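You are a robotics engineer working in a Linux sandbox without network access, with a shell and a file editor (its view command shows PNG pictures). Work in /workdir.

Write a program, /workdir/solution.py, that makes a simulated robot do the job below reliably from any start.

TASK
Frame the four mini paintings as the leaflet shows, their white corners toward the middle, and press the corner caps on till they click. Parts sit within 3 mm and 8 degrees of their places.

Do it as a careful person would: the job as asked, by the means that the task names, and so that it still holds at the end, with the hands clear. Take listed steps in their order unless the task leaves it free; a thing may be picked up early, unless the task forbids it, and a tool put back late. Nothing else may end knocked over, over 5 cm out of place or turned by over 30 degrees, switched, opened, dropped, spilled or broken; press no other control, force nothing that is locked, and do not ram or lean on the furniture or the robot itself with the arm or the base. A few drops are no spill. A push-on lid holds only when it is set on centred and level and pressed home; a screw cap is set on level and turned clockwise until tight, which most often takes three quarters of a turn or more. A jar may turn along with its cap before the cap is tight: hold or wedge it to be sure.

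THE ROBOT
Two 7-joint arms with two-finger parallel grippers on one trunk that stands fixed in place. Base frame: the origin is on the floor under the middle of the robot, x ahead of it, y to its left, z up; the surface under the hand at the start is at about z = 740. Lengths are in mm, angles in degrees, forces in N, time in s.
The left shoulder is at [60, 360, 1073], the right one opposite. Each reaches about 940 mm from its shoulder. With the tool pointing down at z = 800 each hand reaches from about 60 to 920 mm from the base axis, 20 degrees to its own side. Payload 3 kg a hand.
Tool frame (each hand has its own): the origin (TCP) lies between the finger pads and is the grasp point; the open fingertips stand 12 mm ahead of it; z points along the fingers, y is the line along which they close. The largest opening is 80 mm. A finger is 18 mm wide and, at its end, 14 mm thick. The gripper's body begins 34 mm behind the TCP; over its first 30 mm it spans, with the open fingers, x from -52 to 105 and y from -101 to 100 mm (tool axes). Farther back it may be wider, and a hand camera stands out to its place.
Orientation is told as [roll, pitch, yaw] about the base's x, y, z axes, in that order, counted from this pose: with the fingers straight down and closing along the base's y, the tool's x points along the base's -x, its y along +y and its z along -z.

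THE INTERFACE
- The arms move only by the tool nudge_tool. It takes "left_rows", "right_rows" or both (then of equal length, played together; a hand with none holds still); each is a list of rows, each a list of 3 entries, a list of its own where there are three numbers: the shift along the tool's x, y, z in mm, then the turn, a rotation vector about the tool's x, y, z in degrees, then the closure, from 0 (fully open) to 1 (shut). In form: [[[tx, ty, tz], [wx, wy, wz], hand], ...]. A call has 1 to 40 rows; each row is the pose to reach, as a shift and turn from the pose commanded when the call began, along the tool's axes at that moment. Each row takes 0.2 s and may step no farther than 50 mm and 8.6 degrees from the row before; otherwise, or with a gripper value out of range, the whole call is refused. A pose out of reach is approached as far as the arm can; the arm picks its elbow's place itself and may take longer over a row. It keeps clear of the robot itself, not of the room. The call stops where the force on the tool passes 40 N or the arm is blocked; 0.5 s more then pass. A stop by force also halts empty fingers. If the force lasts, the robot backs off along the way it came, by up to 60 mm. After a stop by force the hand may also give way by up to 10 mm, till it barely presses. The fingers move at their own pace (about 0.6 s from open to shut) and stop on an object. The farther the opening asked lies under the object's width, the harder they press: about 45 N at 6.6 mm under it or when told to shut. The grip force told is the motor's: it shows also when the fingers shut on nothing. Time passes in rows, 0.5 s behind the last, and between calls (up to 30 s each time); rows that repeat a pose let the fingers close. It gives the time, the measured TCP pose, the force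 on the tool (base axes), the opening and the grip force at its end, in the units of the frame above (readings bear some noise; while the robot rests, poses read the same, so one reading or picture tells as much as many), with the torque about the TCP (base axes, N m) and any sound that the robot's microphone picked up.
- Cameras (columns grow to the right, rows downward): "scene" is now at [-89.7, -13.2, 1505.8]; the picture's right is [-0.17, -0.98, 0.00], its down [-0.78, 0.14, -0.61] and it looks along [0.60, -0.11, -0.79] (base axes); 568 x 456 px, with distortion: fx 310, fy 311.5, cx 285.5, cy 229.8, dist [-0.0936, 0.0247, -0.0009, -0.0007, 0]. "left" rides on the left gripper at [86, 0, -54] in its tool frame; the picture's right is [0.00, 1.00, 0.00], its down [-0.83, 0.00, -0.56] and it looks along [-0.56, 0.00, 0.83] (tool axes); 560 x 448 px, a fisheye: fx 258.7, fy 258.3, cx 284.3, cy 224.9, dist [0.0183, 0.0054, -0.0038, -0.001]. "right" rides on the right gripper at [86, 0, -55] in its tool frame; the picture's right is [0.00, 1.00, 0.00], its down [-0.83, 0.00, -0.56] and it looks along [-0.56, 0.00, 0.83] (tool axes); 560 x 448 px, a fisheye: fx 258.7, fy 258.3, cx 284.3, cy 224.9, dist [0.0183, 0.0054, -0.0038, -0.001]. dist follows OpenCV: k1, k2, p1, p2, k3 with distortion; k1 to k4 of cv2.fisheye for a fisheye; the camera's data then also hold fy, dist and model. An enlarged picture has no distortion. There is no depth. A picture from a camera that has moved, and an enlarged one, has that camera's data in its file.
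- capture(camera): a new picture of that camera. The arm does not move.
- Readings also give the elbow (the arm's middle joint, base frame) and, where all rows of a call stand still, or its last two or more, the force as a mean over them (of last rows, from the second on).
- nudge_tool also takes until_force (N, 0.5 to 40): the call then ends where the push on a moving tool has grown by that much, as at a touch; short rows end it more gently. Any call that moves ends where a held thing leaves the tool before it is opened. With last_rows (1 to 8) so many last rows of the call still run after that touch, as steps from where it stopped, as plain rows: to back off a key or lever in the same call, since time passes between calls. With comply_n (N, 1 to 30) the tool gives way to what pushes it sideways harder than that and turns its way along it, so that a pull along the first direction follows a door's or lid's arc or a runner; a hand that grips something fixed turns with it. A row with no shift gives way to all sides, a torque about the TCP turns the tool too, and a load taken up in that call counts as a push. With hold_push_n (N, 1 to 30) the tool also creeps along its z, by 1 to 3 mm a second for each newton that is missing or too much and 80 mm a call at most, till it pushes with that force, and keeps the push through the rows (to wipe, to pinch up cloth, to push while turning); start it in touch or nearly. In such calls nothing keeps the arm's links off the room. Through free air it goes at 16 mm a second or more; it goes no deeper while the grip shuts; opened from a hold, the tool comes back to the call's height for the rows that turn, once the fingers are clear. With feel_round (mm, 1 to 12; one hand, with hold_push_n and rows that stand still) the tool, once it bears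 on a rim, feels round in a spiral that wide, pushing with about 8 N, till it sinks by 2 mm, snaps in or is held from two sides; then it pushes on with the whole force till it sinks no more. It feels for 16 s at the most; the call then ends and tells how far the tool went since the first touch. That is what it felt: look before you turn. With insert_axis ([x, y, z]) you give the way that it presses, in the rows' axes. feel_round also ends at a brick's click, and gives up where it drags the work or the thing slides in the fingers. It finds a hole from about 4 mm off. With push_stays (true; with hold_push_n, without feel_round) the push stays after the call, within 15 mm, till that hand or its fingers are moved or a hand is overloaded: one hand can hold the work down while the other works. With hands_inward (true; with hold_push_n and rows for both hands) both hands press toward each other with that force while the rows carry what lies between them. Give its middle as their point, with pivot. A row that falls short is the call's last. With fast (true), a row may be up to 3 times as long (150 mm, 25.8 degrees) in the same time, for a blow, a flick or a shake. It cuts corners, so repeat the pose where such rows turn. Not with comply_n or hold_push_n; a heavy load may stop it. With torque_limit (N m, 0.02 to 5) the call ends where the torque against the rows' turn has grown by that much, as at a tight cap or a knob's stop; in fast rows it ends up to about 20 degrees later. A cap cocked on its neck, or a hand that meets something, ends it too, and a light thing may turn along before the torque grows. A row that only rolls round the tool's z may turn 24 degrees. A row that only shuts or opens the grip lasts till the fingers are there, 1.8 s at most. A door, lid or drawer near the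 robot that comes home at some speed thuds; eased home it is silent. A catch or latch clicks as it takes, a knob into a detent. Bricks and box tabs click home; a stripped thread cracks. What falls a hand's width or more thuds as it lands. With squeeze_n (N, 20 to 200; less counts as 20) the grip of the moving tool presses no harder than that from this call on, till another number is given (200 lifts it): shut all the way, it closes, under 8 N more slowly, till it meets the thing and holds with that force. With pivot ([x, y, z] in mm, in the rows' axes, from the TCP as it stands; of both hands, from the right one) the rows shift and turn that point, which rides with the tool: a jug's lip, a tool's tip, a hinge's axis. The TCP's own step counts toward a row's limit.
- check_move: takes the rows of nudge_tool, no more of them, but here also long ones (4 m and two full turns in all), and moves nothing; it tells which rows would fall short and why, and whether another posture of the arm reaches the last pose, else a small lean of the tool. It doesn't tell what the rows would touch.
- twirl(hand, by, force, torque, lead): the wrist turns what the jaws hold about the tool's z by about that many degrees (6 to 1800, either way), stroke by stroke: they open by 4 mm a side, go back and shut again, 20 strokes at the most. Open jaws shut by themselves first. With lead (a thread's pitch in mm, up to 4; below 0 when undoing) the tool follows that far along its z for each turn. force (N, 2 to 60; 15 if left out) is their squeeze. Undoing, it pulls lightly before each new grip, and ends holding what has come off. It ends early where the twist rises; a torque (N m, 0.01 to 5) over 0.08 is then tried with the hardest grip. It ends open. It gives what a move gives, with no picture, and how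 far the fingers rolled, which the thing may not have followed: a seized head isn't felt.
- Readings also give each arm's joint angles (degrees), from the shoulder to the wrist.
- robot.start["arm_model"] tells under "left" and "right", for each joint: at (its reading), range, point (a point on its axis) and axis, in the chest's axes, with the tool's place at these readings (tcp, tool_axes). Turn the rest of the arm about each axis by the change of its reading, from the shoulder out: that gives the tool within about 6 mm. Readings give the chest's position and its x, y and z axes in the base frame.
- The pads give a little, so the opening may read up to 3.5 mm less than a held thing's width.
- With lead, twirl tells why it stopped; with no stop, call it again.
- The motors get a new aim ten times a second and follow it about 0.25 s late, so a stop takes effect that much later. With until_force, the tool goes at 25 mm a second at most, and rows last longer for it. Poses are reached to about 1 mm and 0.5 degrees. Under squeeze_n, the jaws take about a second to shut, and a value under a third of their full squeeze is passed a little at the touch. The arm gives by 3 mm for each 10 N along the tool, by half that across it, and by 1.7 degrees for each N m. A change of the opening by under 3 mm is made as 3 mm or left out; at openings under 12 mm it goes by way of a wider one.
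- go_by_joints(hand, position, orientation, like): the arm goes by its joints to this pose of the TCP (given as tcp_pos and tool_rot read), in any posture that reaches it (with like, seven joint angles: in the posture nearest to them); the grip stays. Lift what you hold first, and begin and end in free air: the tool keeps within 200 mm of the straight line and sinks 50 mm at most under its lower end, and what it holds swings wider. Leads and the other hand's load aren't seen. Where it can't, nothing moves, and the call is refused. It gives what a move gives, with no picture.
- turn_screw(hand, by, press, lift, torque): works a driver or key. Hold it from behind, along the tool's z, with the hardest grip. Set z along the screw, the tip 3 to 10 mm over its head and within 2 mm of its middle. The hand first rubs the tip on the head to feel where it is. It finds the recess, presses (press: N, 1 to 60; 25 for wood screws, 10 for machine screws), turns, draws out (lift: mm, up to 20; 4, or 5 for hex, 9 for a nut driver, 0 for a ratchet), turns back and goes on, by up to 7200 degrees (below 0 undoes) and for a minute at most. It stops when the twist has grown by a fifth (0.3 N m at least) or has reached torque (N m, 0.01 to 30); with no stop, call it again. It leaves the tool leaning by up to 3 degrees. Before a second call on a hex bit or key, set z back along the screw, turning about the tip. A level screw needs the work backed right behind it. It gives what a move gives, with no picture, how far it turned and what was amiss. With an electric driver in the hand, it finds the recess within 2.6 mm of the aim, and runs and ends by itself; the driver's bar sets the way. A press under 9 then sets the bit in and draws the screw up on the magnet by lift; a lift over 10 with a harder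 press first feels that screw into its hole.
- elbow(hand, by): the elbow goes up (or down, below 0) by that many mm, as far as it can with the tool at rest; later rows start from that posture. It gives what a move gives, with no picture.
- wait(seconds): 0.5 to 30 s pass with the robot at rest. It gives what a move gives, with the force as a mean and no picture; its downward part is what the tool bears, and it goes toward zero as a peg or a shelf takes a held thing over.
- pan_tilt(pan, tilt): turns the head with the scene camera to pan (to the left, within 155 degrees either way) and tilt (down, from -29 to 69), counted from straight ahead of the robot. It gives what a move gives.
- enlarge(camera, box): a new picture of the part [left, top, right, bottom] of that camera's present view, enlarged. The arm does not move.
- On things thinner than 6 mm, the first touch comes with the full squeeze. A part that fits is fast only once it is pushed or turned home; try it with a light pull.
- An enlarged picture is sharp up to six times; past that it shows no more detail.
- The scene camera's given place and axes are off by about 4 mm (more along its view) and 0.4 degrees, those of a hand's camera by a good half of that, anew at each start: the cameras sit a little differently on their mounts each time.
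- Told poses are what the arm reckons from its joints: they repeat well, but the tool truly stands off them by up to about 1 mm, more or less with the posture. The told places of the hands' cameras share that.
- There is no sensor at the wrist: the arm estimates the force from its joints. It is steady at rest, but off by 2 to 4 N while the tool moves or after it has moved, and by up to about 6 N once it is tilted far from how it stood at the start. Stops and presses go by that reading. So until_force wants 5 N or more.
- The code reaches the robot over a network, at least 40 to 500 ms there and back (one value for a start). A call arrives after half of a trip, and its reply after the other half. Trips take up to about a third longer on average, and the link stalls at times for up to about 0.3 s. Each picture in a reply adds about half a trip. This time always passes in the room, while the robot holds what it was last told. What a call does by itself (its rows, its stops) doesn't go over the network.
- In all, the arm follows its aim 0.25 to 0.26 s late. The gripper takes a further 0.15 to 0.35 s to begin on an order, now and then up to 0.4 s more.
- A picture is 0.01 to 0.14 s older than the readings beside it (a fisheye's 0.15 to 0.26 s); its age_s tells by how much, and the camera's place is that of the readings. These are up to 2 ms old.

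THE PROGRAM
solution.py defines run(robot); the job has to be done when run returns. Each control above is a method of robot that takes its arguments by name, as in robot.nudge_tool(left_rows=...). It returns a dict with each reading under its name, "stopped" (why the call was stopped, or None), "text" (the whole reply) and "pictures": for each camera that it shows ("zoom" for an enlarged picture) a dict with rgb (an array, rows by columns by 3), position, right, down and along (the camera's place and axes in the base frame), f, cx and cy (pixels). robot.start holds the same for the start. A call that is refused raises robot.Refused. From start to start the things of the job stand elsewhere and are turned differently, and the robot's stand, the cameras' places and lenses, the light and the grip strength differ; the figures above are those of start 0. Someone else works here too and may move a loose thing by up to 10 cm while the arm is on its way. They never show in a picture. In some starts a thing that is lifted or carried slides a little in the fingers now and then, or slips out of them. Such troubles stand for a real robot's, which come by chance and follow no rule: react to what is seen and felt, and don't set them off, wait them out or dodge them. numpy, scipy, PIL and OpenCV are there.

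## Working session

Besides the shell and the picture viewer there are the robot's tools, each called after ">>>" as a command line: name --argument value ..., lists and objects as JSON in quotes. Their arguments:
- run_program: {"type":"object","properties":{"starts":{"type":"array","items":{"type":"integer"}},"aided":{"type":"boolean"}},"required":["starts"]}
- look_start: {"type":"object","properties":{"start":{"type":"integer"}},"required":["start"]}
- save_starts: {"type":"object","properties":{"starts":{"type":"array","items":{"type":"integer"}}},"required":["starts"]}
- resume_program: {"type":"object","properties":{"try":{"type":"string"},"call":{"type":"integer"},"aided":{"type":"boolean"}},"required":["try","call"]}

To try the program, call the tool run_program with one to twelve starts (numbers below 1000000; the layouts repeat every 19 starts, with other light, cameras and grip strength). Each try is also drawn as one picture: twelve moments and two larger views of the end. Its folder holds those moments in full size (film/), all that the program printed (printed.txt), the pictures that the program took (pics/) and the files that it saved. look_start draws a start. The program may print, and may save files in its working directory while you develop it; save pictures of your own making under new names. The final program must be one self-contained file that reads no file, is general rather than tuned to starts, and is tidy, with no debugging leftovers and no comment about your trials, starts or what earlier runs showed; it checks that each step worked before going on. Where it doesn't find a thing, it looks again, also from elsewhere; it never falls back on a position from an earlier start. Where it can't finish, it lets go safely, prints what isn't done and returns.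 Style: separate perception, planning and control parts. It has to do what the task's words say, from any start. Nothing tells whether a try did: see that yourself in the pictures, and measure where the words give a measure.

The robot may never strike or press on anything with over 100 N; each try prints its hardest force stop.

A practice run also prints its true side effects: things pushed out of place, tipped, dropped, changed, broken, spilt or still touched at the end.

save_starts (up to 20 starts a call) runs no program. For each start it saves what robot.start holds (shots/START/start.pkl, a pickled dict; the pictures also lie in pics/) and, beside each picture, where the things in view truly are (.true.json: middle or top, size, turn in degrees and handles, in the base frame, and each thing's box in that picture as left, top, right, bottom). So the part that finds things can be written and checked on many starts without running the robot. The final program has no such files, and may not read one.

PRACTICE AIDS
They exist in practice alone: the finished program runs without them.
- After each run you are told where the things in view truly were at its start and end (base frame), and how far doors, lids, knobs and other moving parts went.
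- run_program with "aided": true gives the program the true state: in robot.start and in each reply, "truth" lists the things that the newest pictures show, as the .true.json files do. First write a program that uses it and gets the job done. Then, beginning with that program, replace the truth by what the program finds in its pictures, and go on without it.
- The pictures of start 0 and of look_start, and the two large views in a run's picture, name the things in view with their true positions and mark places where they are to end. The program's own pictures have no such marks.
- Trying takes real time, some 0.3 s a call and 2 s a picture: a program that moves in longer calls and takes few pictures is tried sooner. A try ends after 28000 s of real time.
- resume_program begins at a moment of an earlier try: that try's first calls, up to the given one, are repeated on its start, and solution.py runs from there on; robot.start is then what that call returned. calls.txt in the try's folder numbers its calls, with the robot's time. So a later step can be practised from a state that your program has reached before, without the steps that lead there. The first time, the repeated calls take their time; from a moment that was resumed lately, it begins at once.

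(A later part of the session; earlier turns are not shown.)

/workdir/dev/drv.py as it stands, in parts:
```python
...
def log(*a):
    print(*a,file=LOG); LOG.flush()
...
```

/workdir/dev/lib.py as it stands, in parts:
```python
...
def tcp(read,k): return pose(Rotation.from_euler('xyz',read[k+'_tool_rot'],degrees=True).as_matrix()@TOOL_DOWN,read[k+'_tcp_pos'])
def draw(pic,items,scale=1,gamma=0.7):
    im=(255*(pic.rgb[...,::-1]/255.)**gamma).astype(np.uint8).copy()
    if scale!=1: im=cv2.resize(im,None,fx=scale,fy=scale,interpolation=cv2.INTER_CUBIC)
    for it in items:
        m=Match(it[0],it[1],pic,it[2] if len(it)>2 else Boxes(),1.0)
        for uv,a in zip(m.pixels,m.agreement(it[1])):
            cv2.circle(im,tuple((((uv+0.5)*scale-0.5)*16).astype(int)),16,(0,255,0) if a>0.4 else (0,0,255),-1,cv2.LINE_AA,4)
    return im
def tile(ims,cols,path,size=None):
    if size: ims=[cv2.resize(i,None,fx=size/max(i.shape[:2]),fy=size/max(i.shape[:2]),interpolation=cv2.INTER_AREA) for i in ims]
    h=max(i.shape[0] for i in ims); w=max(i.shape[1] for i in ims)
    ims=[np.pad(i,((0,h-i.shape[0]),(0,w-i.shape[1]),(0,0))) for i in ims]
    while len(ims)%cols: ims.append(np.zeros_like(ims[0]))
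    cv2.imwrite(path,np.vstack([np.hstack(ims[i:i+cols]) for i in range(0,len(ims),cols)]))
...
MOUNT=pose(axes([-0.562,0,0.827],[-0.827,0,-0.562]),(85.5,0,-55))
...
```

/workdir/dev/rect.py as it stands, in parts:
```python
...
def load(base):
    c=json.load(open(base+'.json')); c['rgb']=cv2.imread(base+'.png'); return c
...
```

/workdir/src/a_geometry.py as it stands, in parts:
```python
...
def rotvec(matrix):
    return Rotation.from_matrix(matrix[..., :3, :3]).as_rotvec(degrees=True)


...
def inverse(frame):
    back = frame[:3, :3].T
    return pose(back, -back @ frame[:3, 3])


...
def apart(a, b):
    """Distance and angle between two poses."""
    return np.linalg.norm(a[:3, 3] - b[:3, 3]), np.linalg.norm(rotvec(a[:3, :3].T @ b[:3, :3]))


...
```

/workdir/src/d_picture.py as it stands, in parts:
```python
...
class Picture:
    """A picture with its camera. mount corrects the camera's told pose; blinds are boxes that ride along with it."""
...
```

View /workdir/v/a.png

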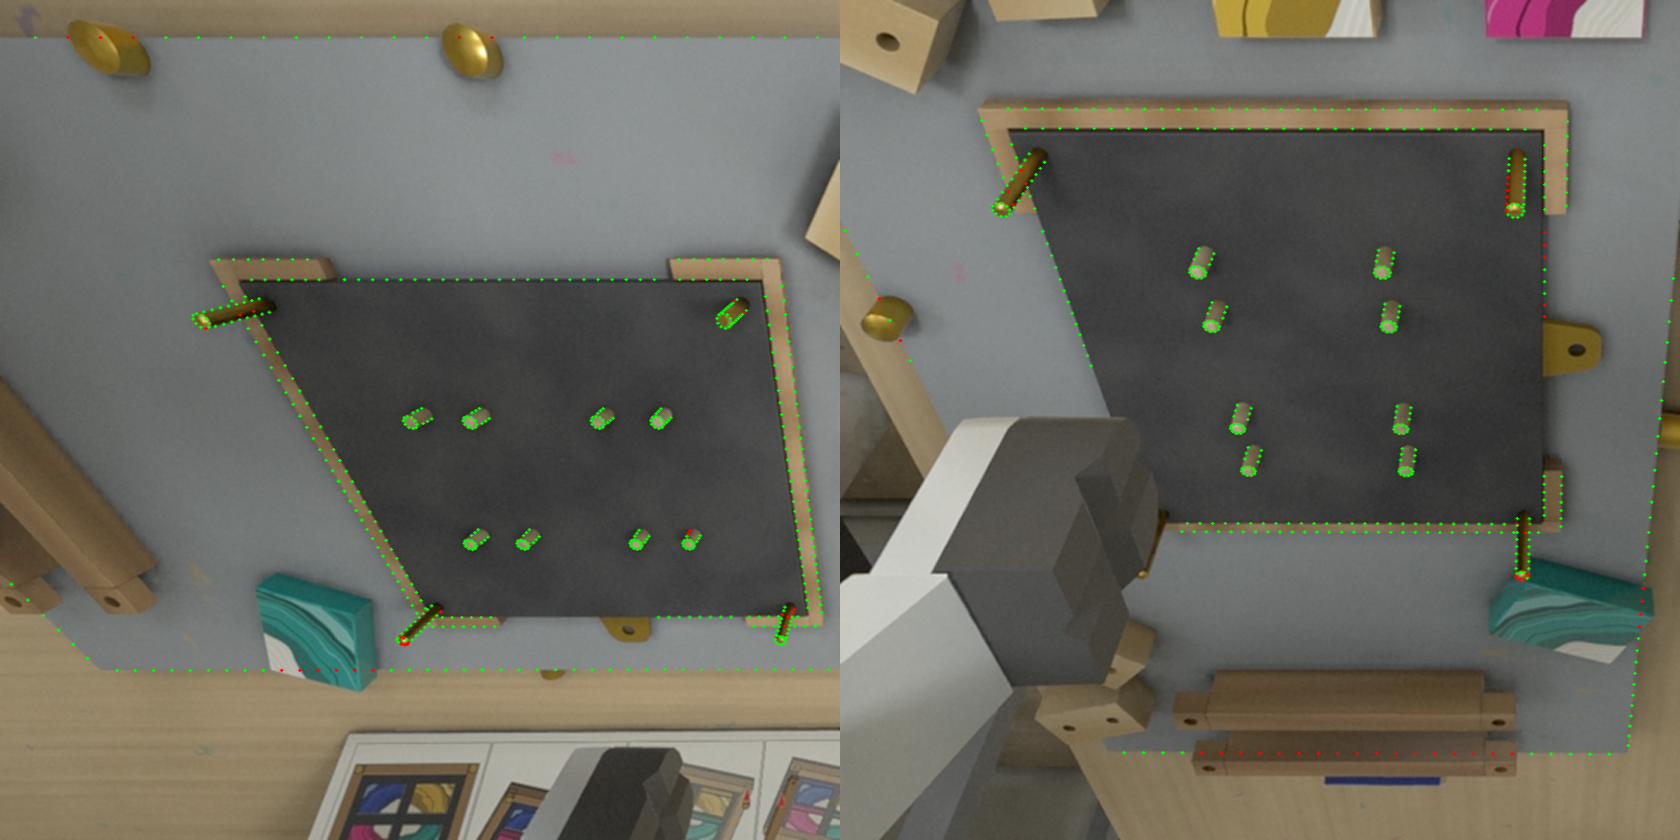

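```bash
cd /workdir && cat dev/mont.py && R=runs/003_start0 && python3 dev/mont.py v/a.png 4 460 $R/gold_0.png $R/gold_under.png $R/sp_0.png $R/sp_under.png $R/cap_0.png $R/cap_under.png $R/rail_end.png $R/rail_end2.png $R/gold_held.png $R/sp_held_z.png $R/cap_held_z.png $R/rail_held.png; cat dev/e3.py; cat $R/log.txt | cut -c1-220 | head -70
```

```text
import sys,cv2,numpy as np
out,cols,size=sys.argv[1],int(sys.argv[2]),int(sys.argv[3])
ims=[]
for f in sys.argv[4:]:
    im=cv2.imread(f); s=size/max(im.shape[:2]); im=cv2.resize(im,None,fx=s,fy=s,interpolation=cv2.INTER_CUBIC if s>1 else cv2.INTER_AREA)
    im=(255*(im/255.)**0.7).astype(np.uint8)
    c=np.zeros((size,size,3),np.uint8); c[:im.shape[0],:im.shape[1]]=im[:size,:size]
    cv2.putText(c,'/'.join(f.split('/')[-1:]),(4,14),0,0.5,(0,255,255),1); ims.append(c)
while len(ims)%cols: ims.append(np.zeros_like(ims[0]))
cv2.imwrite(out,np.vstack([np.hstack(ims[i:i+cols]) for i in range(0,len(ims),cols)]))
def run(robot):
    d=Drv(robot); log(time.time())
    M=find_board_roughly(Picture(robot.start['pictures']['scene']))[1]
    d.go({'left':M@down(-44,190,246),'right':M@down(-44,-190,246)},hold=2)
    for k in ('left','right'):
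        d.snap('v1_'+k,k)
        d.snap('f0_'+k,k,[125,280,215,370]); d.snap('f1_'+k,k,[360,280,450,370])
        d.zoom('p1_'+k,k,apply(M,[15,0,6]),150)
    d.go({'left':M@down(110,240,246,-90),'right':M@down(110,-240,246,90)},hold=2)
    for k in ('left','right'):
        d.snap('v2_'+k,k)
        d.zoom('p2_'+k,k,apply(M,[15,0,6]),150)
    d.snap('scene','scene')
    d.zoom('leaf','scene',apply(M,[325,0,110]),270)
    d.save(); log(time.time())
/workdir/runs/003_start0 2
matmul 0.043604373931884766
go [ 450 -250 1000] 2.4s right 4.0 [450.3, -250.7, 1000.3] [-0.7, 78.6, -90.9] F [-0.5, 0.2, -1.9] gap 80.1 0.1 q [-0.5, -1.7, -12.5, 148.6, 73.0, 87.0, 32.4] None []
go [ 450  100 1000] 1.5s left 6.7 [449.7, 100.0, 999.8] [0.0, 0.0, 0.0] F [0.0, 0.8, 2.0] gap 80.1 0.1 q [18.4, -8.4, 15.2, 139.3, 2.9, 48.8, 31.6] None []
hand_a [np.float64(171.10154168089093), 0, np.float64(397.23263780088973), np.float64(153.5260132348447)] 1.70 times; it has an f, cx and cy of its own 1.3792920112609863
go [449.7 100.  999.8] 2.7s left 11.4 [450.0, 99.7, 1000.2] [0.2, 0.1, 89.9] F [0.8, 0.5, -1.1] gap 80.1 0.0 q [1.6, -9.5, 31.8, 139.1, 6.8, 49.3, 118.5] None []
hand_b [np.float64(171.1210308648906), 0, np.float64(397.55749702069227), np.float64(153.4853642207426)] 1.70 times; it has an f, cx and cy of its own 1.5659348964691162
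hand_c [np.float64(238.69659047607058), np.float64(27.9719387330626), np.float64(330.123974242008), np.float64(119.39932249900004)] 4.12 times; it has an f, cx and cy of its own 1.0300166606903076
grip left 15.6 [450.0, 99.9, 1000.1] [0.1, 0.1, 89.9] F [0.6, 0.7, -1.3] gap 0.0 34.1 q [1.6, -9.5, 31.8, 139.1, 6.8, 49.3, 118.5] None []
hand_d [np.float64(238.72473337342137), np.float64(27.944551543949913), np.float64(330.10704461618536), np.float64(119.32686278671393)] 4.12 times; it has an f, cx and cy of its own 1.0152959823608398
go [ 450.    99.9 1000.1] 2.5s left 20.2 [450.0, 99.5, 999.7] [0.3, -0.2, 0.1] F [-0.3, 0.0, 0.1] gap 0.0 34.7 q [9.6, -8.9, 24.1, 139.2, 4.3, 48.9, 30.7] None []
hand_e [np.float64(238.69326766309484), np.float64(28.293753864367247), np.float64(330.141023463), np.float64(119.74150966427239)] 4.18 times; it has an f, cx and cy of its own 1.2122917175292969
grip left 23.4 [450.0, 99.6, 999.8] [0.3, -0.3, 0.2] F [-0.4, 0.0, 0.1] gap 79.7 0.1 q [9.6, -8.9, 24.1, 139.2, 4.3, 48.9, 30.8] None []
go [515 110 860] 1.2s left 25.2 [514.3, 110.0, 859.9] [-0.1, 0.0, 0.1] F [1.3, -0.5, -0.2] gap 79.7 0.0 q [8.3, 16.6, 19.6, 133.7, -10.5, 31.1, 36.4] None []
go [515 110 860] 0.8s left 26.6 [515.1, 109.8, 859.9] [-0.1, 0.0, 0.2] F [0.8, -0.9, -0.5] gap 79.7 0.0 q [8.4, 16.7, 19.6, 133.6, -10.6, 31.1, 36.4] None []
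go [515 110 860] 1.5s left 27.9 [515.1, 109.8, 860.0] [-0.1, 0.0, 0.2] F [0.8, -0.9, -0.5] gap 79.7 0.0 q [8.4, 16.6, 19.6, 133.6, -10.6, 31.1, 36.4] None []
gold_0 [np.float64(177.92841363081664), np.float64(102.67957546025046), np.float64(391.98091794494314), np.float64(316.7320797743769)] 2.28 times; it has an f, cx and cy of its own 1.066880226135254
go [515 110 774] 1.8s left 31.3 [514.7, 109.9, 773.8] [-0.1, 0.0, 0.2] F [0.2, 0.1, -0.1] gap 79.7 0.0 q [13.1, 29.1, 13.4, 131.3, -17.9, 21.1, 41.7] None []
grip left 33.6 [514.8, 110.0, 774.0] [-0.1, 0.0, -0.4] F [0.3, 0.7, -0.5] gap 69.5 26.2 q [13.0, 29.0, 13.4, 131.4, -18.0, 21.1, 41.3] None []
go [515 110 860] 3.7s left 35.3 [515.1, 110.6, 859.7] [-0.1, 0.2, -0.3] F [-0.5, -1.4, -1.2] gap 69.5 26.9 q [8.5, 16.6, 19.4, 133.5, -10.1, 31.3, 35.5] None []
gold_held_z [np.float64(135.37727986265503), np.float64(179.38889215619724), np.float64(435.7514395266141), 448] 1.19 times; it has an f, cx and cy of its own 1.713585615158081
go [ 450    0 1050] 5.7s left 40.4 [450.1, 0.1, 1050.5] [-0.1, -73.2, -89.8] F [-0.4, -1.9, 2.0] gap 69.5 26.5 q [-60.2, 65.0, 98.1, 149.0, 33.1, 2.3, -103.7] None []
gold_under [np.float64(231.22486267149762), np.float64(3.8075824587648412), np.float64(338.01677107754847), np.float64(110.59949086481566)] 3.19 times; it has an f, cx and cy of its own 1.4690723419189453
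go [515 110 860] 4.8s left 45.5 [515.1, 108.9, 859.9] [-0.2, -0.1, 0.0] F [-0.3, 0.0, 0.6] gap 69.4 26.1 q [10.2, 16.5, 17.9, 133.6, -9.6, 30.9, 35.7] None []
go [515 110 776] 3.7s left 47.8 [514.6, 109.7, 775.6] [-0.2, -0.1, -0.1] F [-0.3, -0.7, 0.3] gap 69.4 25.7 q [14.3, 28.6, 12.3, 131.6, -16.3, 20.9, 40.4] None []
go [515 110 770] 2.5s left 49.1 [515.6, 109.6, 774.1] [-0.1, -0.1, -0.1] F [-1.1, -0.2, 0.8] gap 69.4 25.9 q [14.5, 28.9, 12.1, 131.3, -16.4, 20.9, 40.4] stopped in row 2 (left hand): the force on the tool changed by as 
grip left 50.6 [515.6, 109.6, 774.0] [-0.1, -0.1, 0.0] F [-0.9, -0.6, -0.1] gap 80.1 0.1 q [14.4, 28.9, 12.2, 131.3, -16.3, 20.9, 40.4] None []
go [515 110 860] 1.5s left 52.3 [515.0, 110.4, 860.3] [-0.2, -0.1, 0.0] F [-0.3, 0.0, -0.7] gap 80.1 0.1 q [10.4, 16.3, 17.5, 133.8, -9.3, 30.8, 35.3] None []
go [438 110 860] 0.9s left 53.8 [437.6, 109.9, 859.6] [-0.2, 0.1, 2.8] F [1.2, 0.2, 0.1] gap 68.0 0.1 q [12.5, 7.9, 20.1, 146.6, -5.7, 26.1, 40.3] None []
sp_0 [np.float64(208.457705737023), np.float64(134.2383322317889), np.float64(360.99610587627893), np.float64(286.7767323710448)] 3.44 times; it has an f, cx and cy of its own 1.0290162563323975
go [438 110 776] 1.7s left 57.3 [438.7, 110.0, 775.8] [-0.2, 0.2, 2.8] F [0.2, 0.8, 0.6] gap 68.0 0.0 q [18.1, 22.5, 12.0, 143.9, -17.1, 14.8, 48.6] None []
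grip left 59.4 [438.7, 109.9, 776.1] [-0.1, 0.1, 2.8] F [0.1, 0.8, -0.4] gap 51.3 26.4 q [18.3, 22.4, 11.9, 143.9, -17.2, 14.9, 48.7] None []
go [438 110 860] 1.7s left 61.1 [437.3, 110.2, 859.7] [-0.1, 0.1, 2.8] F [-2.1, 0.3, 0.4] gap 51.3 25.6 q [12.5, 7.9, 20.1, 146.5, -5.8, 26.2, 40.4] None []
sp_held_z [np.float64(134.39892761199192), np.float64(178.60432767397728), np.float64(435.23293691757203), 448] 1.19 times; it has an f, cx and cy of its own 1.2541890144348145
go [ 450    0 1050] 4.4s left 66.4 [451.1, -0.2, 1050.6] [0.9, -73.2, -90.8] F [-0.9, -0.6, 0.8] gap 51.3 26.4 q [6.8, -5.7, 21.5, 142.4, 100.5, 60.1, -135.4] None []
sp_under [np.float64(241.08325928496674), np.float64(12.6306530631852), np.float64(330.1404727801813), np.float64(101.68786655839978)] 3.90 times; it has an f, cx and cy of its own 1.194742202758789
go [438 110 860] 4.7s left 71.7 [436.7, 110.5, 859.7] [0.1, 0.3, 3.2] F [0.9, -0.4, 0.2] gap 51.3 26.7 q [11.9, 7.9, 20.7, 146.5, -6.1, 26.5, 41.0] None []
go [438 110 778] 3.1s left 73.9 [438.0, 109.4, 777.7] [0.1, 0.3, 3.2] F [1.9, 0.1, 0.8] gap 51.3 26.2 q [15.7, 22.4, 14.1, 143.7, -20.0, 15.6, 51.2] None []
go [438 110 772] 1.8s left 75.3 [438.2, 109.7, 775.8] [0.1, 0.3, 3.2] F [1.8, -0.4, 1.6] gap 51.3 26.3 q [15.9, 22.7, 13.9, 143.6, -20.1, 15.4, 51.4] stopped in row 2 (left hand): the force on the tool changed by as much
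grip left 76.8 [438.2, 109.6, 775.8] [0.1, 0.3, 3.2] F [2.3, -0.5, 0.8] gap 68.3 0.1 q [15.9, 22.7, 13.8, 143.6, -20.1, 15.4, 51.4] None []
go [438 110 860] 1.6s left 78.5 [437.9, 110.3, 859.8] [0.1, 0.2, 3.2] F [-1.3, 0.3, 0.5] gap 68.3 0.1 q [9.2, 8.1, 23.2, 146.4, -7.0, 26.5, 41.6] None []
go [330 -61 840] 1.8s left 80.8 [329.7, -61.4, 840.0] [0.1, -0.2, 0.1] F [-0.2, -0.7, -0.2] gap 40.5 0.1 q [29.6, 18.1, 25.9, 136.9, -17.4, 27.8, 70.0] None []
cap_0 [np.float64(243.6939312184639), np.float64(180.98020701587046), np.float64(325.9904686820593), np.float64(263.27674447946583)] 6.63 times; it has an f, cx and cy of its own 1.202878713607788
go [330 -61 773] 1.4s left 84.0 [330.1, -60.3, 773.0] [0.0, -0.2, 0.1] F [1.0, -1.0, -0.3] gap 40.5 0.2 q [35.4, 28.2, 18.2, 134.5, -25.8, 20.2, 76.1] None []
grip left 86.5 [330.2, -60.3, 773.1] [0.0, -0.2, 0.1] F [1.2, -1.3, -0.4] gap 14.1 26.4 q [35.4, 28.2, 18.2, 134.5, -25.8, 20.3, 76.1] None []
go [330 -61 860] 2.9s left 88.2 [330.2, -61.4, 860.4] [0.0, 0.2, 0.1] F [0.6, 0.8, -1.1] gap 14.1 25.9 q [28.2, 15.1, 27.7, 137.1, -13.6, 30.2, 67.0] None []
cap_held_z [np.float64(209.3325226588672), np.float64(254.31410439834755), np.float64(359.7205083690375), np.float64(404.70209010851784)] 2.94 times; it has an f, cx and cy of its own 1.3005304336547852
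go [ 450  -50 1050] 5.1s left 93.5 [449.8, -50.2, 1050.1] [0.6, -73.5, -90.3] F [-0.2, 0.6, 2.9] gap 13.9 26.0 q [-49.4, 82.6, 81.9, 137.8, -74.2, 5.9, -17.3] None []
cap_under [np.float64(244.51770211194435), np.float64(30.033415392519828), np.float64(324.51770211194435), np.float64(110.03341539251983)] 4.71 times; it has an f, cx and cy of its own 1.6152713298797607
go [330 -61 860] 4.8s left 98.7 [328.8, -59.9, 859.9] [0.3, -0.3, -0.6] F [0.5, -1.5, 0.7] gap 13.9 25.8 q [32.7, 14.3, 23.6, 137.6, -12.2, 29.9, 65.6] None []
go [330 -61 776] 2.5s left 101.0 [330.3, -60.7, 776.0] [0.3, -0.3, -0.6] F [-0.5, 0.0, 1.2] gap 13.9 25.2 q [36.8, 27.5, 17.2, 134.7, -24.1, 20.5, 74.2] None []
go [330 -61 770] 2.6s left 102.4 [330.7, -60.5, 773.2] [0.2, -0.3, -0.6] F [-1.1, 0.1, 1.9] gap 13.9 25.1 q [37.0, 28.0, 16.8, 134.5, -24.3, 20.2, 74.4] stopped in row 2 (left hand): the force on the tool changed by as m
grip left 104.1 [330.7, -60.5, 773.2] [0.2, -0.3, -0.6] F [-0.9, -0.3, 1.4] gap 40.0 0.1 q [37.0, 28.0, 16.8, 134.5, -24.3, 20.2, 74.4] None []
go [330 -61 860] 1.3s left 105.8 [329.5, -61.2, 859.6] [0.2, -0.3, -0.6] F [-1.1, 1.7, 0.7] gap 40.0 0.0 q [30.9, 14.9, 25.3, 137.2, -13.4, 30.0, 66.5] None []
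go [485 190 860] 1.9s left 108.5 [485.4, 190.1, 860.8] [0.0, -0.2, -0.3] F [0.1, 0.5, -0.2] gap 40.0 0.0 q [6.5, 8.1, 14.6, 145.7, -4.8, 26.3, 24.9] None []
go [485 190 778] 1.6s left 111.3 [485.1, 190.2, 778.1] [0.0, -0.1, -0.2] F [-2.2, 0.7, 0.5] gap 40.0 0.1 q [10.6, 22.1, 8.8, 143.5, -13.3, 14.9, 31.4] None []
grip left 113.8 [485.1, 190.1, 778.2] [0.0, -0.1, -0.2] F [-2.6, 0.2, 1.8] gap 17.7 26.7 q [10.6, 22.1, 8.8, 143.6, -13.3, 14.9, 31.4] None []
go [485 190 860] 2.4s left 115.5 [484.7, 189.3, 859.7] [0.1, -0.1, -0.2] F [1.6, -1.7, -1.3] gap 17.7 26.9 q [6.5, 8.3, 14.7, 145.7, -4.9, 26.3, 25.3] None []
go [ 450    0 1050] 4.9s left 120.0 [451.6, 1.0, 1050.5] [-0.6, -73.4, -89.2] F [-1.8, 1.1, 0.4] gap 17.7 26.2 q [6.9, -5.6, 21.2, 142.4, 100.5, 60.3, -135.1] None []
rail_under [np.float64(170.66283064642482), 0, np.float64(401.26795355569493), np.float64(172.3143201490883)] 1.66 times; it has an f, cx and cy of its own 1.5950462818145752
rail_under2 [np.float64(245.52923829351028), np.float64(86.30157786134134), np.float64(325.5292382935103), np.float64(166.30157786134134)] 5.92 times; it has an f, cx and cy of its own 1.2790911197662354
go [485 190 860] 4.8s left 126.3 [484.7, 189.3, 859.3] [-0.1, 0.1, 0.1] F [-0.6, 0.6, -0.7] gap 17.7 26.6 q [5.5, 8.4, 15.6, 145.6, -4.8, 26.5, 25.3] None []
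go [485 190 781] 3.0s left 128.6 [485.5, 190.3, 781.6] [-0.1, 0.1, 0.0] F [-1.0, -1.0, -0.3] gap 17.7 26.6 q [7.3, 21.8, 11.6, 143.4, -15.4, 15.8, 32.9] None []
go [485 190 774] 2.4s left 130.0 [485.3, 190.0, 778.0] [-0.1, 0.0, 0.0] F [-1.7, -1.1, -0.3] gap 17.7 26.2 q [7.7, 22.4, 11.1, 143.3, -15.8, 15.3, 33.3] stopped in row 2 (left hand): the force on the tool changed by as m
grip left 131.7 [485.3, 190.0, 778.0] [-0.1, 0.0, 0.0] F [-1.3, -1.0, -0.4] gap 39.6 0.1 q [7.7, 22.4, 11.1, 143.3, -15.8, 15.3, 33.3] None []
go [485 190 860] 1.2s left 133.4 [485.0, 190.3, 859.9] [-0.1, 0.0, 0.0] F [-1.3, 1.1, -0.9] gap 39.6 0.1 q [2.6, 8.4, 18.2, 145.7, -5.7, 26.4, 25.8] None []
go [420 190 840] 1.0s left 134.8 [419.9, 189.7, 840.2] [-0.1, 0.0, 0.0] F [0.5, 0.7, -0.6] gap 39.6 0.0 q [4.5, 4.4, 19.9, 156.5, -4.3, 19.3, 28.3] None []
rail_end [np.float64(227.78664097906807), np.float64(107.40372991237211), np.float64(342.82661080521024), np.float64(222.44369973851428)] 4.45 times; it has an f, cx and cy of its own 1.0347039699554443
go [400 130 840] 2.9s left 139.8 [400.3, 129.7, 839.9] [0.3, -0.2, 90.1] F [-0.7, 1.7, 0.6] gap 39.6 0.1 q [59.4, 6.4, -23.8, 153.9, 7.3, 20.8, 119.0] None []
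rail_end2 [np.float64(254.45022129921296), np.float64(238.81883141841877), np.float64(361.4897886185175), np.float64(345.8583987377233)] 4.66 times; it has an f, cx and cy of its own 1.035038709640503
```

View /workdir/v/a.png

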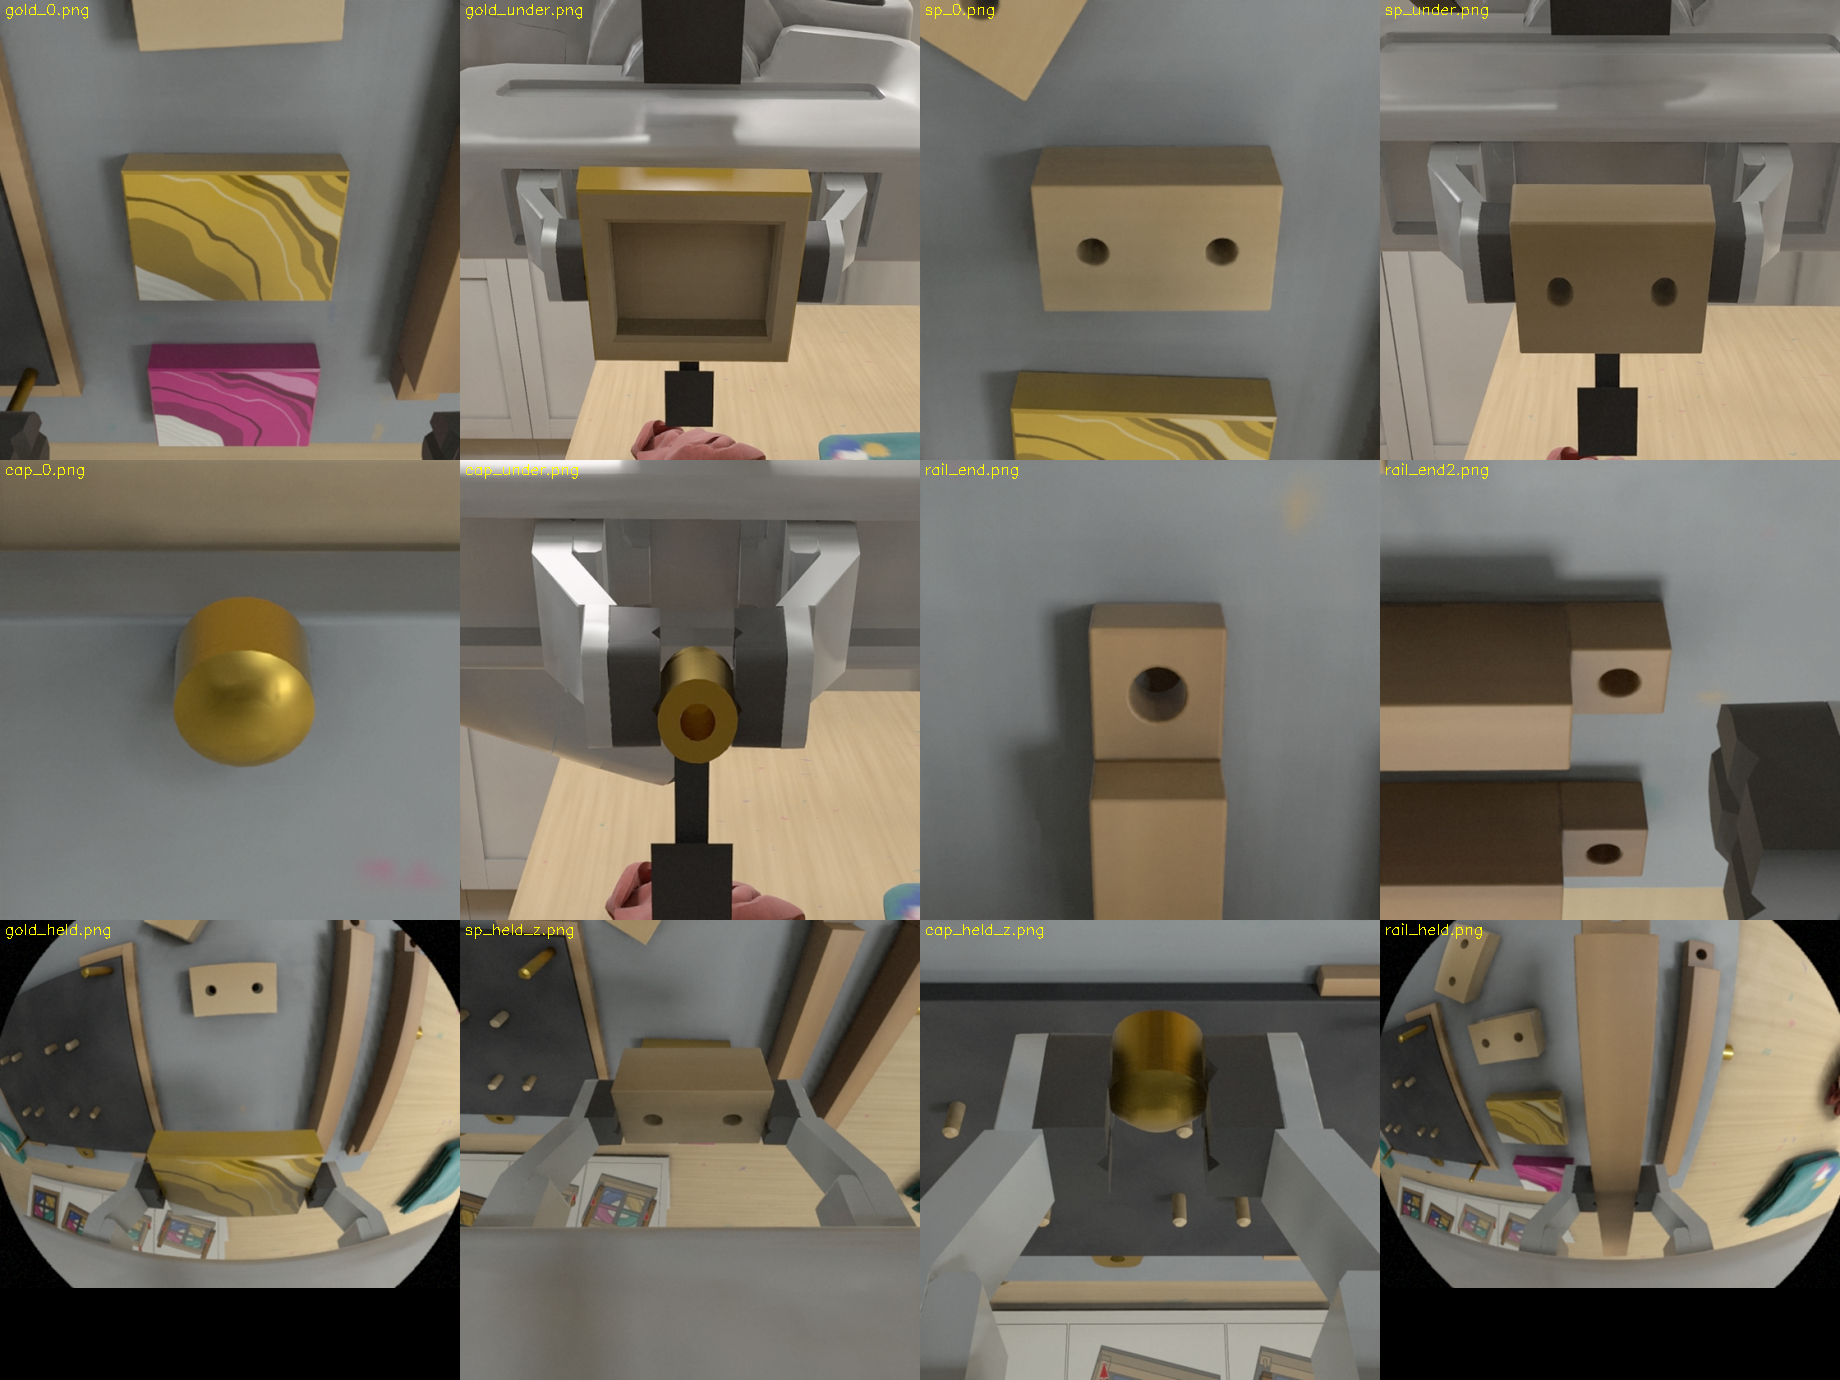

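```bash
cd /workdir && cat > dev/t.py <<'E'
exec(open('dev/lib.py').read())
ims=[]
for s,k in ((0,'left'),(3,'right'),(6,'left')):
    S=pickle.load(open(f'runs/004_start{s}/shots.pkl','rb'))
    for n in ('f0_','f1_','v1_'):
        ims.append(draw(Picture(S[n+k]),[]))
tile(ims,3,'v/a.png',560)
print(S['f0_left'].keys(), S['f0_left']['read'].keys())
E
python3 dev/t.py; cat runs/004_start0/log.txt | cut -c1-250
```

```text
dict_keys(['position', 'right', 'down', 'along', 'f', 'cx', 'cy', 'age_s', 'rgb', 'read', 'cam']) dict_keys(['stopped', '4.18 times; it has an f, cx and cy of its own', 'truth'])
1798273429.5142457
go [ 441.  105. 1004.] 2.5s left 2.5 [441.3, 105.0, 1003.6] [0.0, 0.0, 0.0] F [0.5, -0.1, 0.8] gap 80.1 0.0 q [18.4, -10.5, 15.2, 140.8, 3.6, 49.4, 31.1] None []
go [ 441. -275. 1004.] 2.5s right 2.5 [440.5, -275.1, 1004.4] [0.0, 0.0, 0.1] F [1.1, -0.2, 0.5] gap 80.1 0.1 q [7.5, -22.5, 5.2, 152.7, 2.6, 49.8, 10.4] None []
go [ 595.  155. 1004.] 2.8s left 10.8 [594.6, 154.4, 1004.2] [-0.2, 0.0, -90.0] F [-0.8, 0.8, 0.1] gap 80.1 0.0 q [13.2, 8.4, 8.0, 118.1, -1.3, 53.7, -68.1] None []
go [ 595. -325. 1004.] 2.8s right 10.8 [595.4, -325.2, 1003.4] [-0.1, 0.2, 90.0] F [0.4, 0.1, 0.1] gap 80.1 0.0 q [10.3, 2.5, -6.6, 126.0, 0.1, 51.3, -86.3] None []
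1798273454.9648507
```

View /workdir/v/a.png

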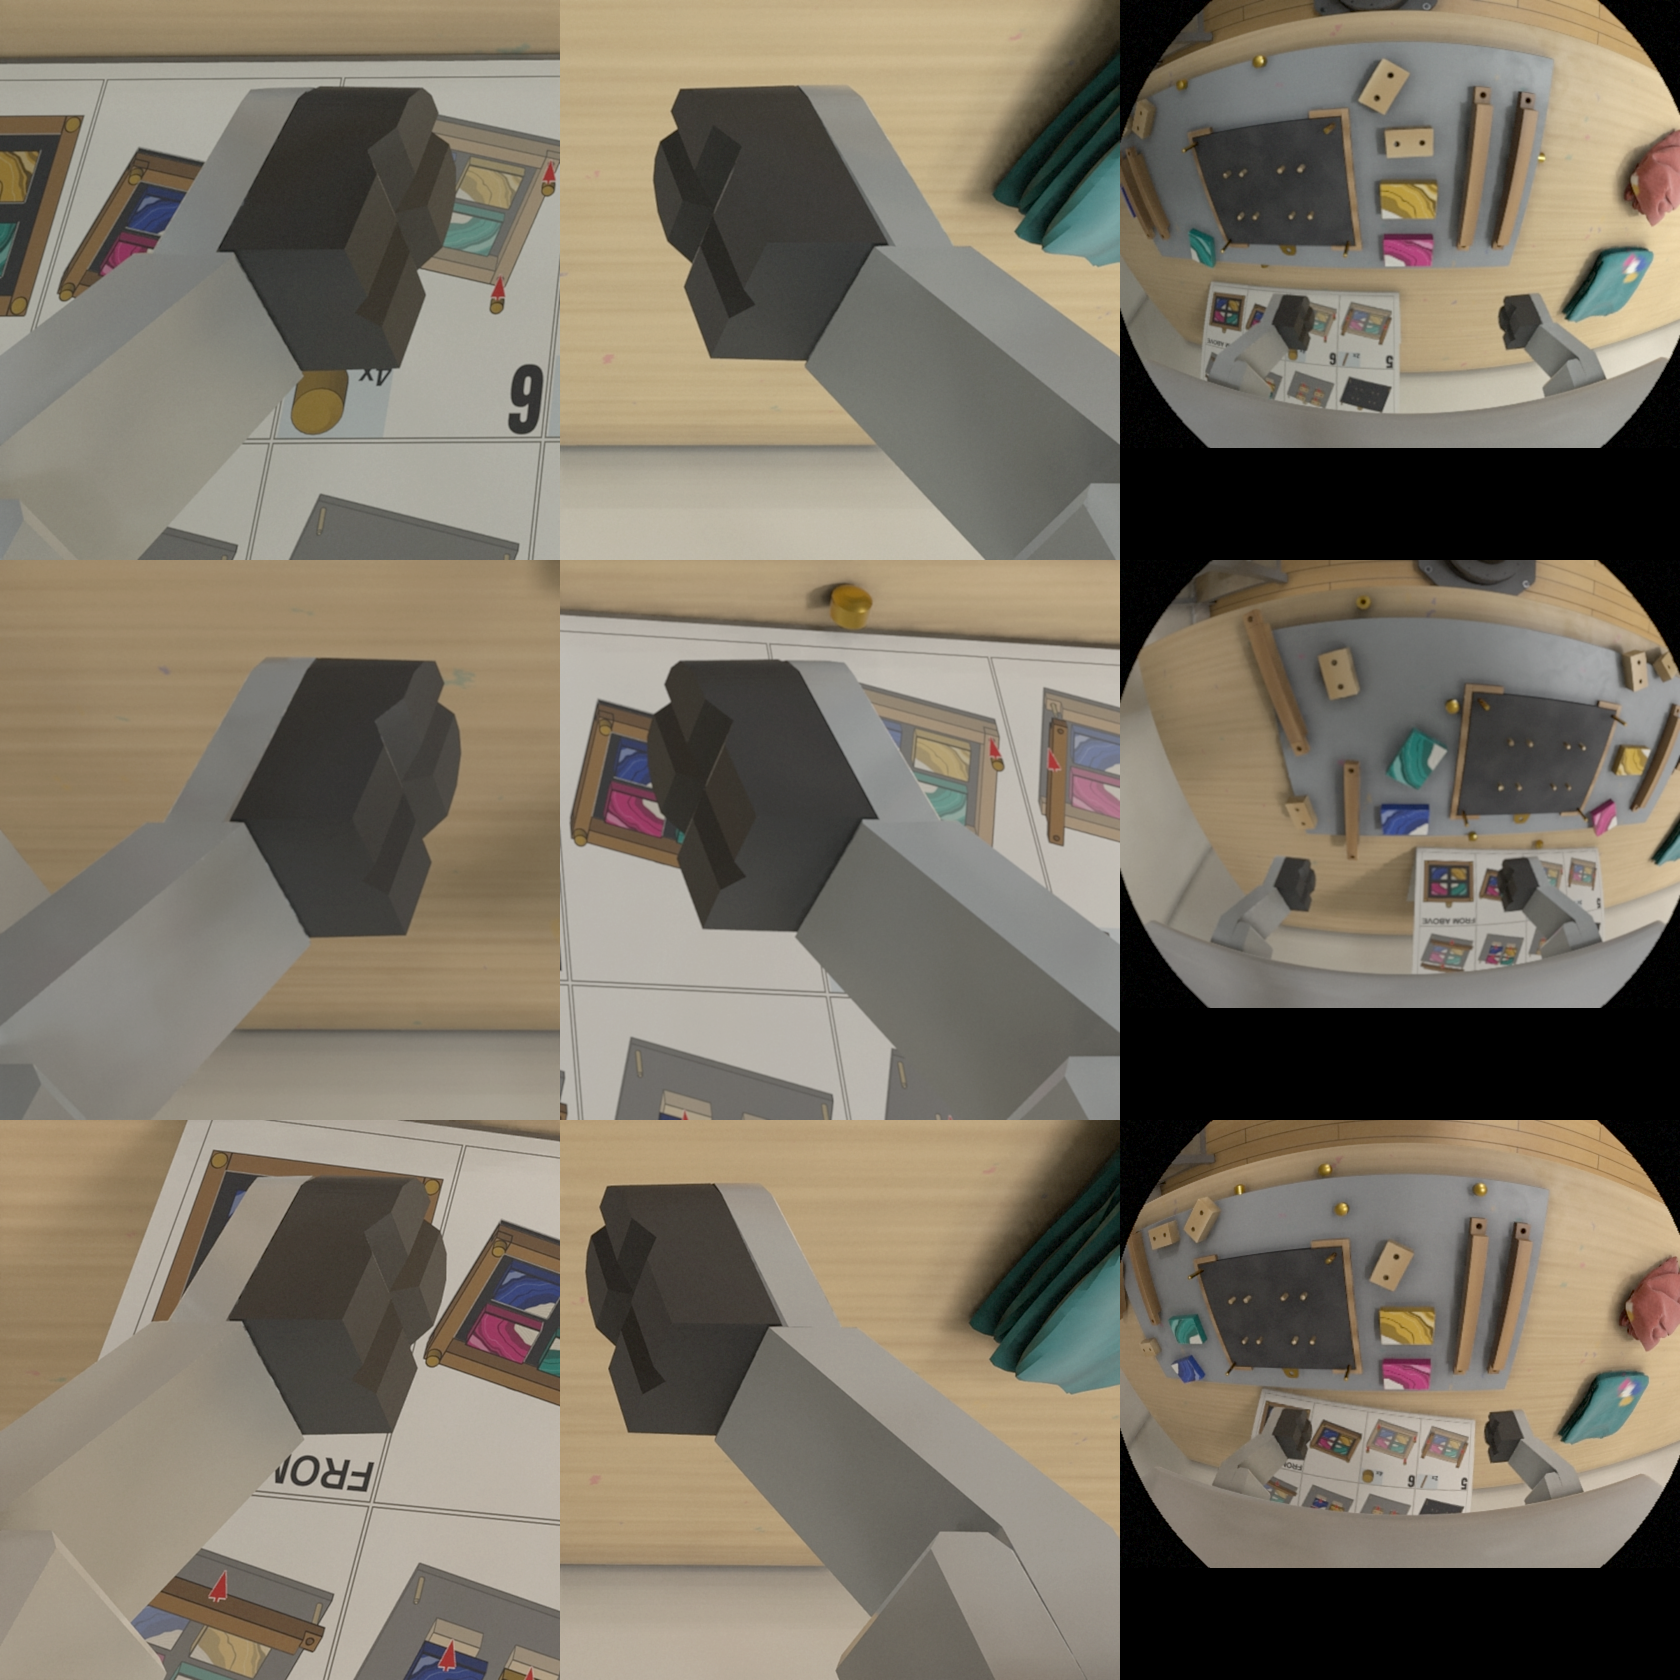

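```bash
cd /workdir && cat > dev/t.py <<'E'
exec(open('dev/lib.py').read())
import re
np.set_printoptions(precision=4)
for s in range(10):
    S=pickle.load(open(f'runs/004_start{s}/shots.pkl','rb'))
    st=pickle.load(open(f'shots/{s}/start.pkl','rb'))
    L=[l for l in open(f'runs/004_start{s}/log.txt') if l.startswith('go')]
    for i,(n,k) in enumerate((('1','left'),('1','right'),('2','left'),('2','right'))):
        m=re.findall(r'\[([^\]]*)\]',L[i]); p=eval(m[1]); r=eval(m[2])
        T=tcp({'k_tcp_pos':p,'k_tool_rot':r},'k')
        a=Picture(S['v'+n+'_'+k]).frame; b=Picture(S['p'+n+'_'+k]).frame
        D=inverse(T)@a; D0=inverse(tcp(st,k))@Picture(st['pictures'][k]).frame
        if s<4: print(s,k,n,'drift',(b-a)[:3,3].round(2),np.round(apart(a,b)[1],3),'mount',D[:3,3].round(2),rotvec(MOUNT.T[:3,:3]@D[:3,:3]).round(2),'start',D0[:3,3].round(2),rotvec(MOUNT.T[:3,:3]@D0[:3,:3]).round(2))
print({k:v for k,v in S['v1_left'].items() if k not in('rgb','read')})
E
python3 dev/t.py
```

```text
0 left 1 drift [0. 0. 0.] 0.008 mount [ 87.   -0.2 -56. ] [ 0.01  0.03 -0.05] start [ 87.   -0.1 -55.7] [-0.    0.02 -0.07]
0 right 1 drift [0. 0. 0.] 0.005 mount [ 86.4   -0.15 -54.1 ] [ 0.07  0.05 -0.04] start [ 86.2   -0.25 -54.3 ] [ 0.06  0.04 -0.05]
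0 left 2 drift [0. 0. 0.] 0.006 mount [ 85.8   -1.59 -55.49] [-0.08 -0.02 -0.08] start [ 87.   -0.1 -55.7] [-0.    0.02 -0.07]
0 right 2 drift [0. 0. 0.] 0.0 mount [ 85.79   1.01 -54.1 ] [-0.02 -0.   -0.01] start [ 86.2   -0.25 -54.3 ] [ 0.06  0.04 -0.05]
1 left 1 drift [0.  0.1 0. ] 0.008 mount [ 84.5   0.8 -55.5] [-0.13  0.04  0.05] start [ 84.5   0.5 -55.4] [-0.13  0.03  0.06]
1 right 1 drift [0. 0. 0.] 0.0 mount [ 85.3   0.7 -54.5] [-0.1   0.04  0.02] start [ 85.    0.3 -54.2] [-0.11  0.02  0.04]
1 left 2 drift [0. 0. 0.] 0.011 mount [ 85.6    0.61 -55.85] [0.06 0.11 0.07] start [ 84.5   0.5 -55.4] [-0.13  0.03  0.06]
1 right 2 drift [0. 0. 0.] 0.005 mount [ 85.4   -0.56 -54.5 ] [-0.09 -0.13  0.03] start [ 85.    0.3 -54.2] [-0.11  0.02  0.04]
2 left 1 drift [0. 0. 0.] 0.003 mount [ 85.8    1.55 -56.1 ] [-0.05  0.03  0.02] start [ 85.8    1.65 -55.8 ] [-0.07  0.04  0.  ]
2 right 1 drift [0. 0. 0.] 0.0 mount [ 85.7    1.05 -54.6 ] [-0.04 -0.   -0.01] start [ 85.6    1.05 -54.1 ] [-0.02  0.01  0.  ]
2 left 2 drift [-0.1  0.1  0.1] 0.012 mount [ 87.2   -0.56 -55.95] [-0.03  0.09  0.  ] start [ 85.8    1.65 -55.8 ] [-0.07  0.04  0.  ]
2 right 2 drift [0. 0. 0.] 0.003 mount [ 84.49   0.21 -54.11] [-0.06 -0.04 -0.09] start [ 85.6    1.05 -54.1 ] [-0.02  0.01  0.  ]
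3 left 1 drift [0. 0. 0.] 0.005 mount [ 84.7   -0.65 -55.6 ] [-0.   -0.07 -0.  ] start [ 84.7   -0.45 -55.4 ] [-0.01 -0.09 -0.  ]
3 right 1 drift [0. 0. 0.] 0.0 mount [ 84.71  -0.15 -54.45] [ 0.04 -0.07  0.01] start [ 84.91  -0.15 -54.15] [ 0.05 -0.01  0.05]
3 left 2 drift [-0.1  0.   0. ] 0.013 mount [ 85.01   0.91 -55.7 ] [-0.06  0.   -0.01] start [ 84.7   -0.45 -55.4 ] [-0.01 -0.09 -0.  ]
3 right 2 drift [0. 0. 0.] 0.0 mount [ 86.09  -0.85 -54.1 ] [0.02 0.02 0.09] start [ 84.91  -0.15 -54.15] [ 0.05 -0.01  0.05]
{'position': array([ 304.4,  260.9, 1059.8]), 'right': array([-0.0013,  1.    ,  0.    ]), 'down': array([0.8265, 0.001 , 0.5629]), 'along': array([ 0.5629,  0.0008, -0.8265]), 'f': 258.7, 'cx': 284.3, 'cy': 224.9, 'fy': 258.3, 'dist': array([ 0.0183,  0.0054, -0.0038, -0.001 ]), 'model': 'fisheye', 'age_s': 0.25, 'cam': 'left'}
```

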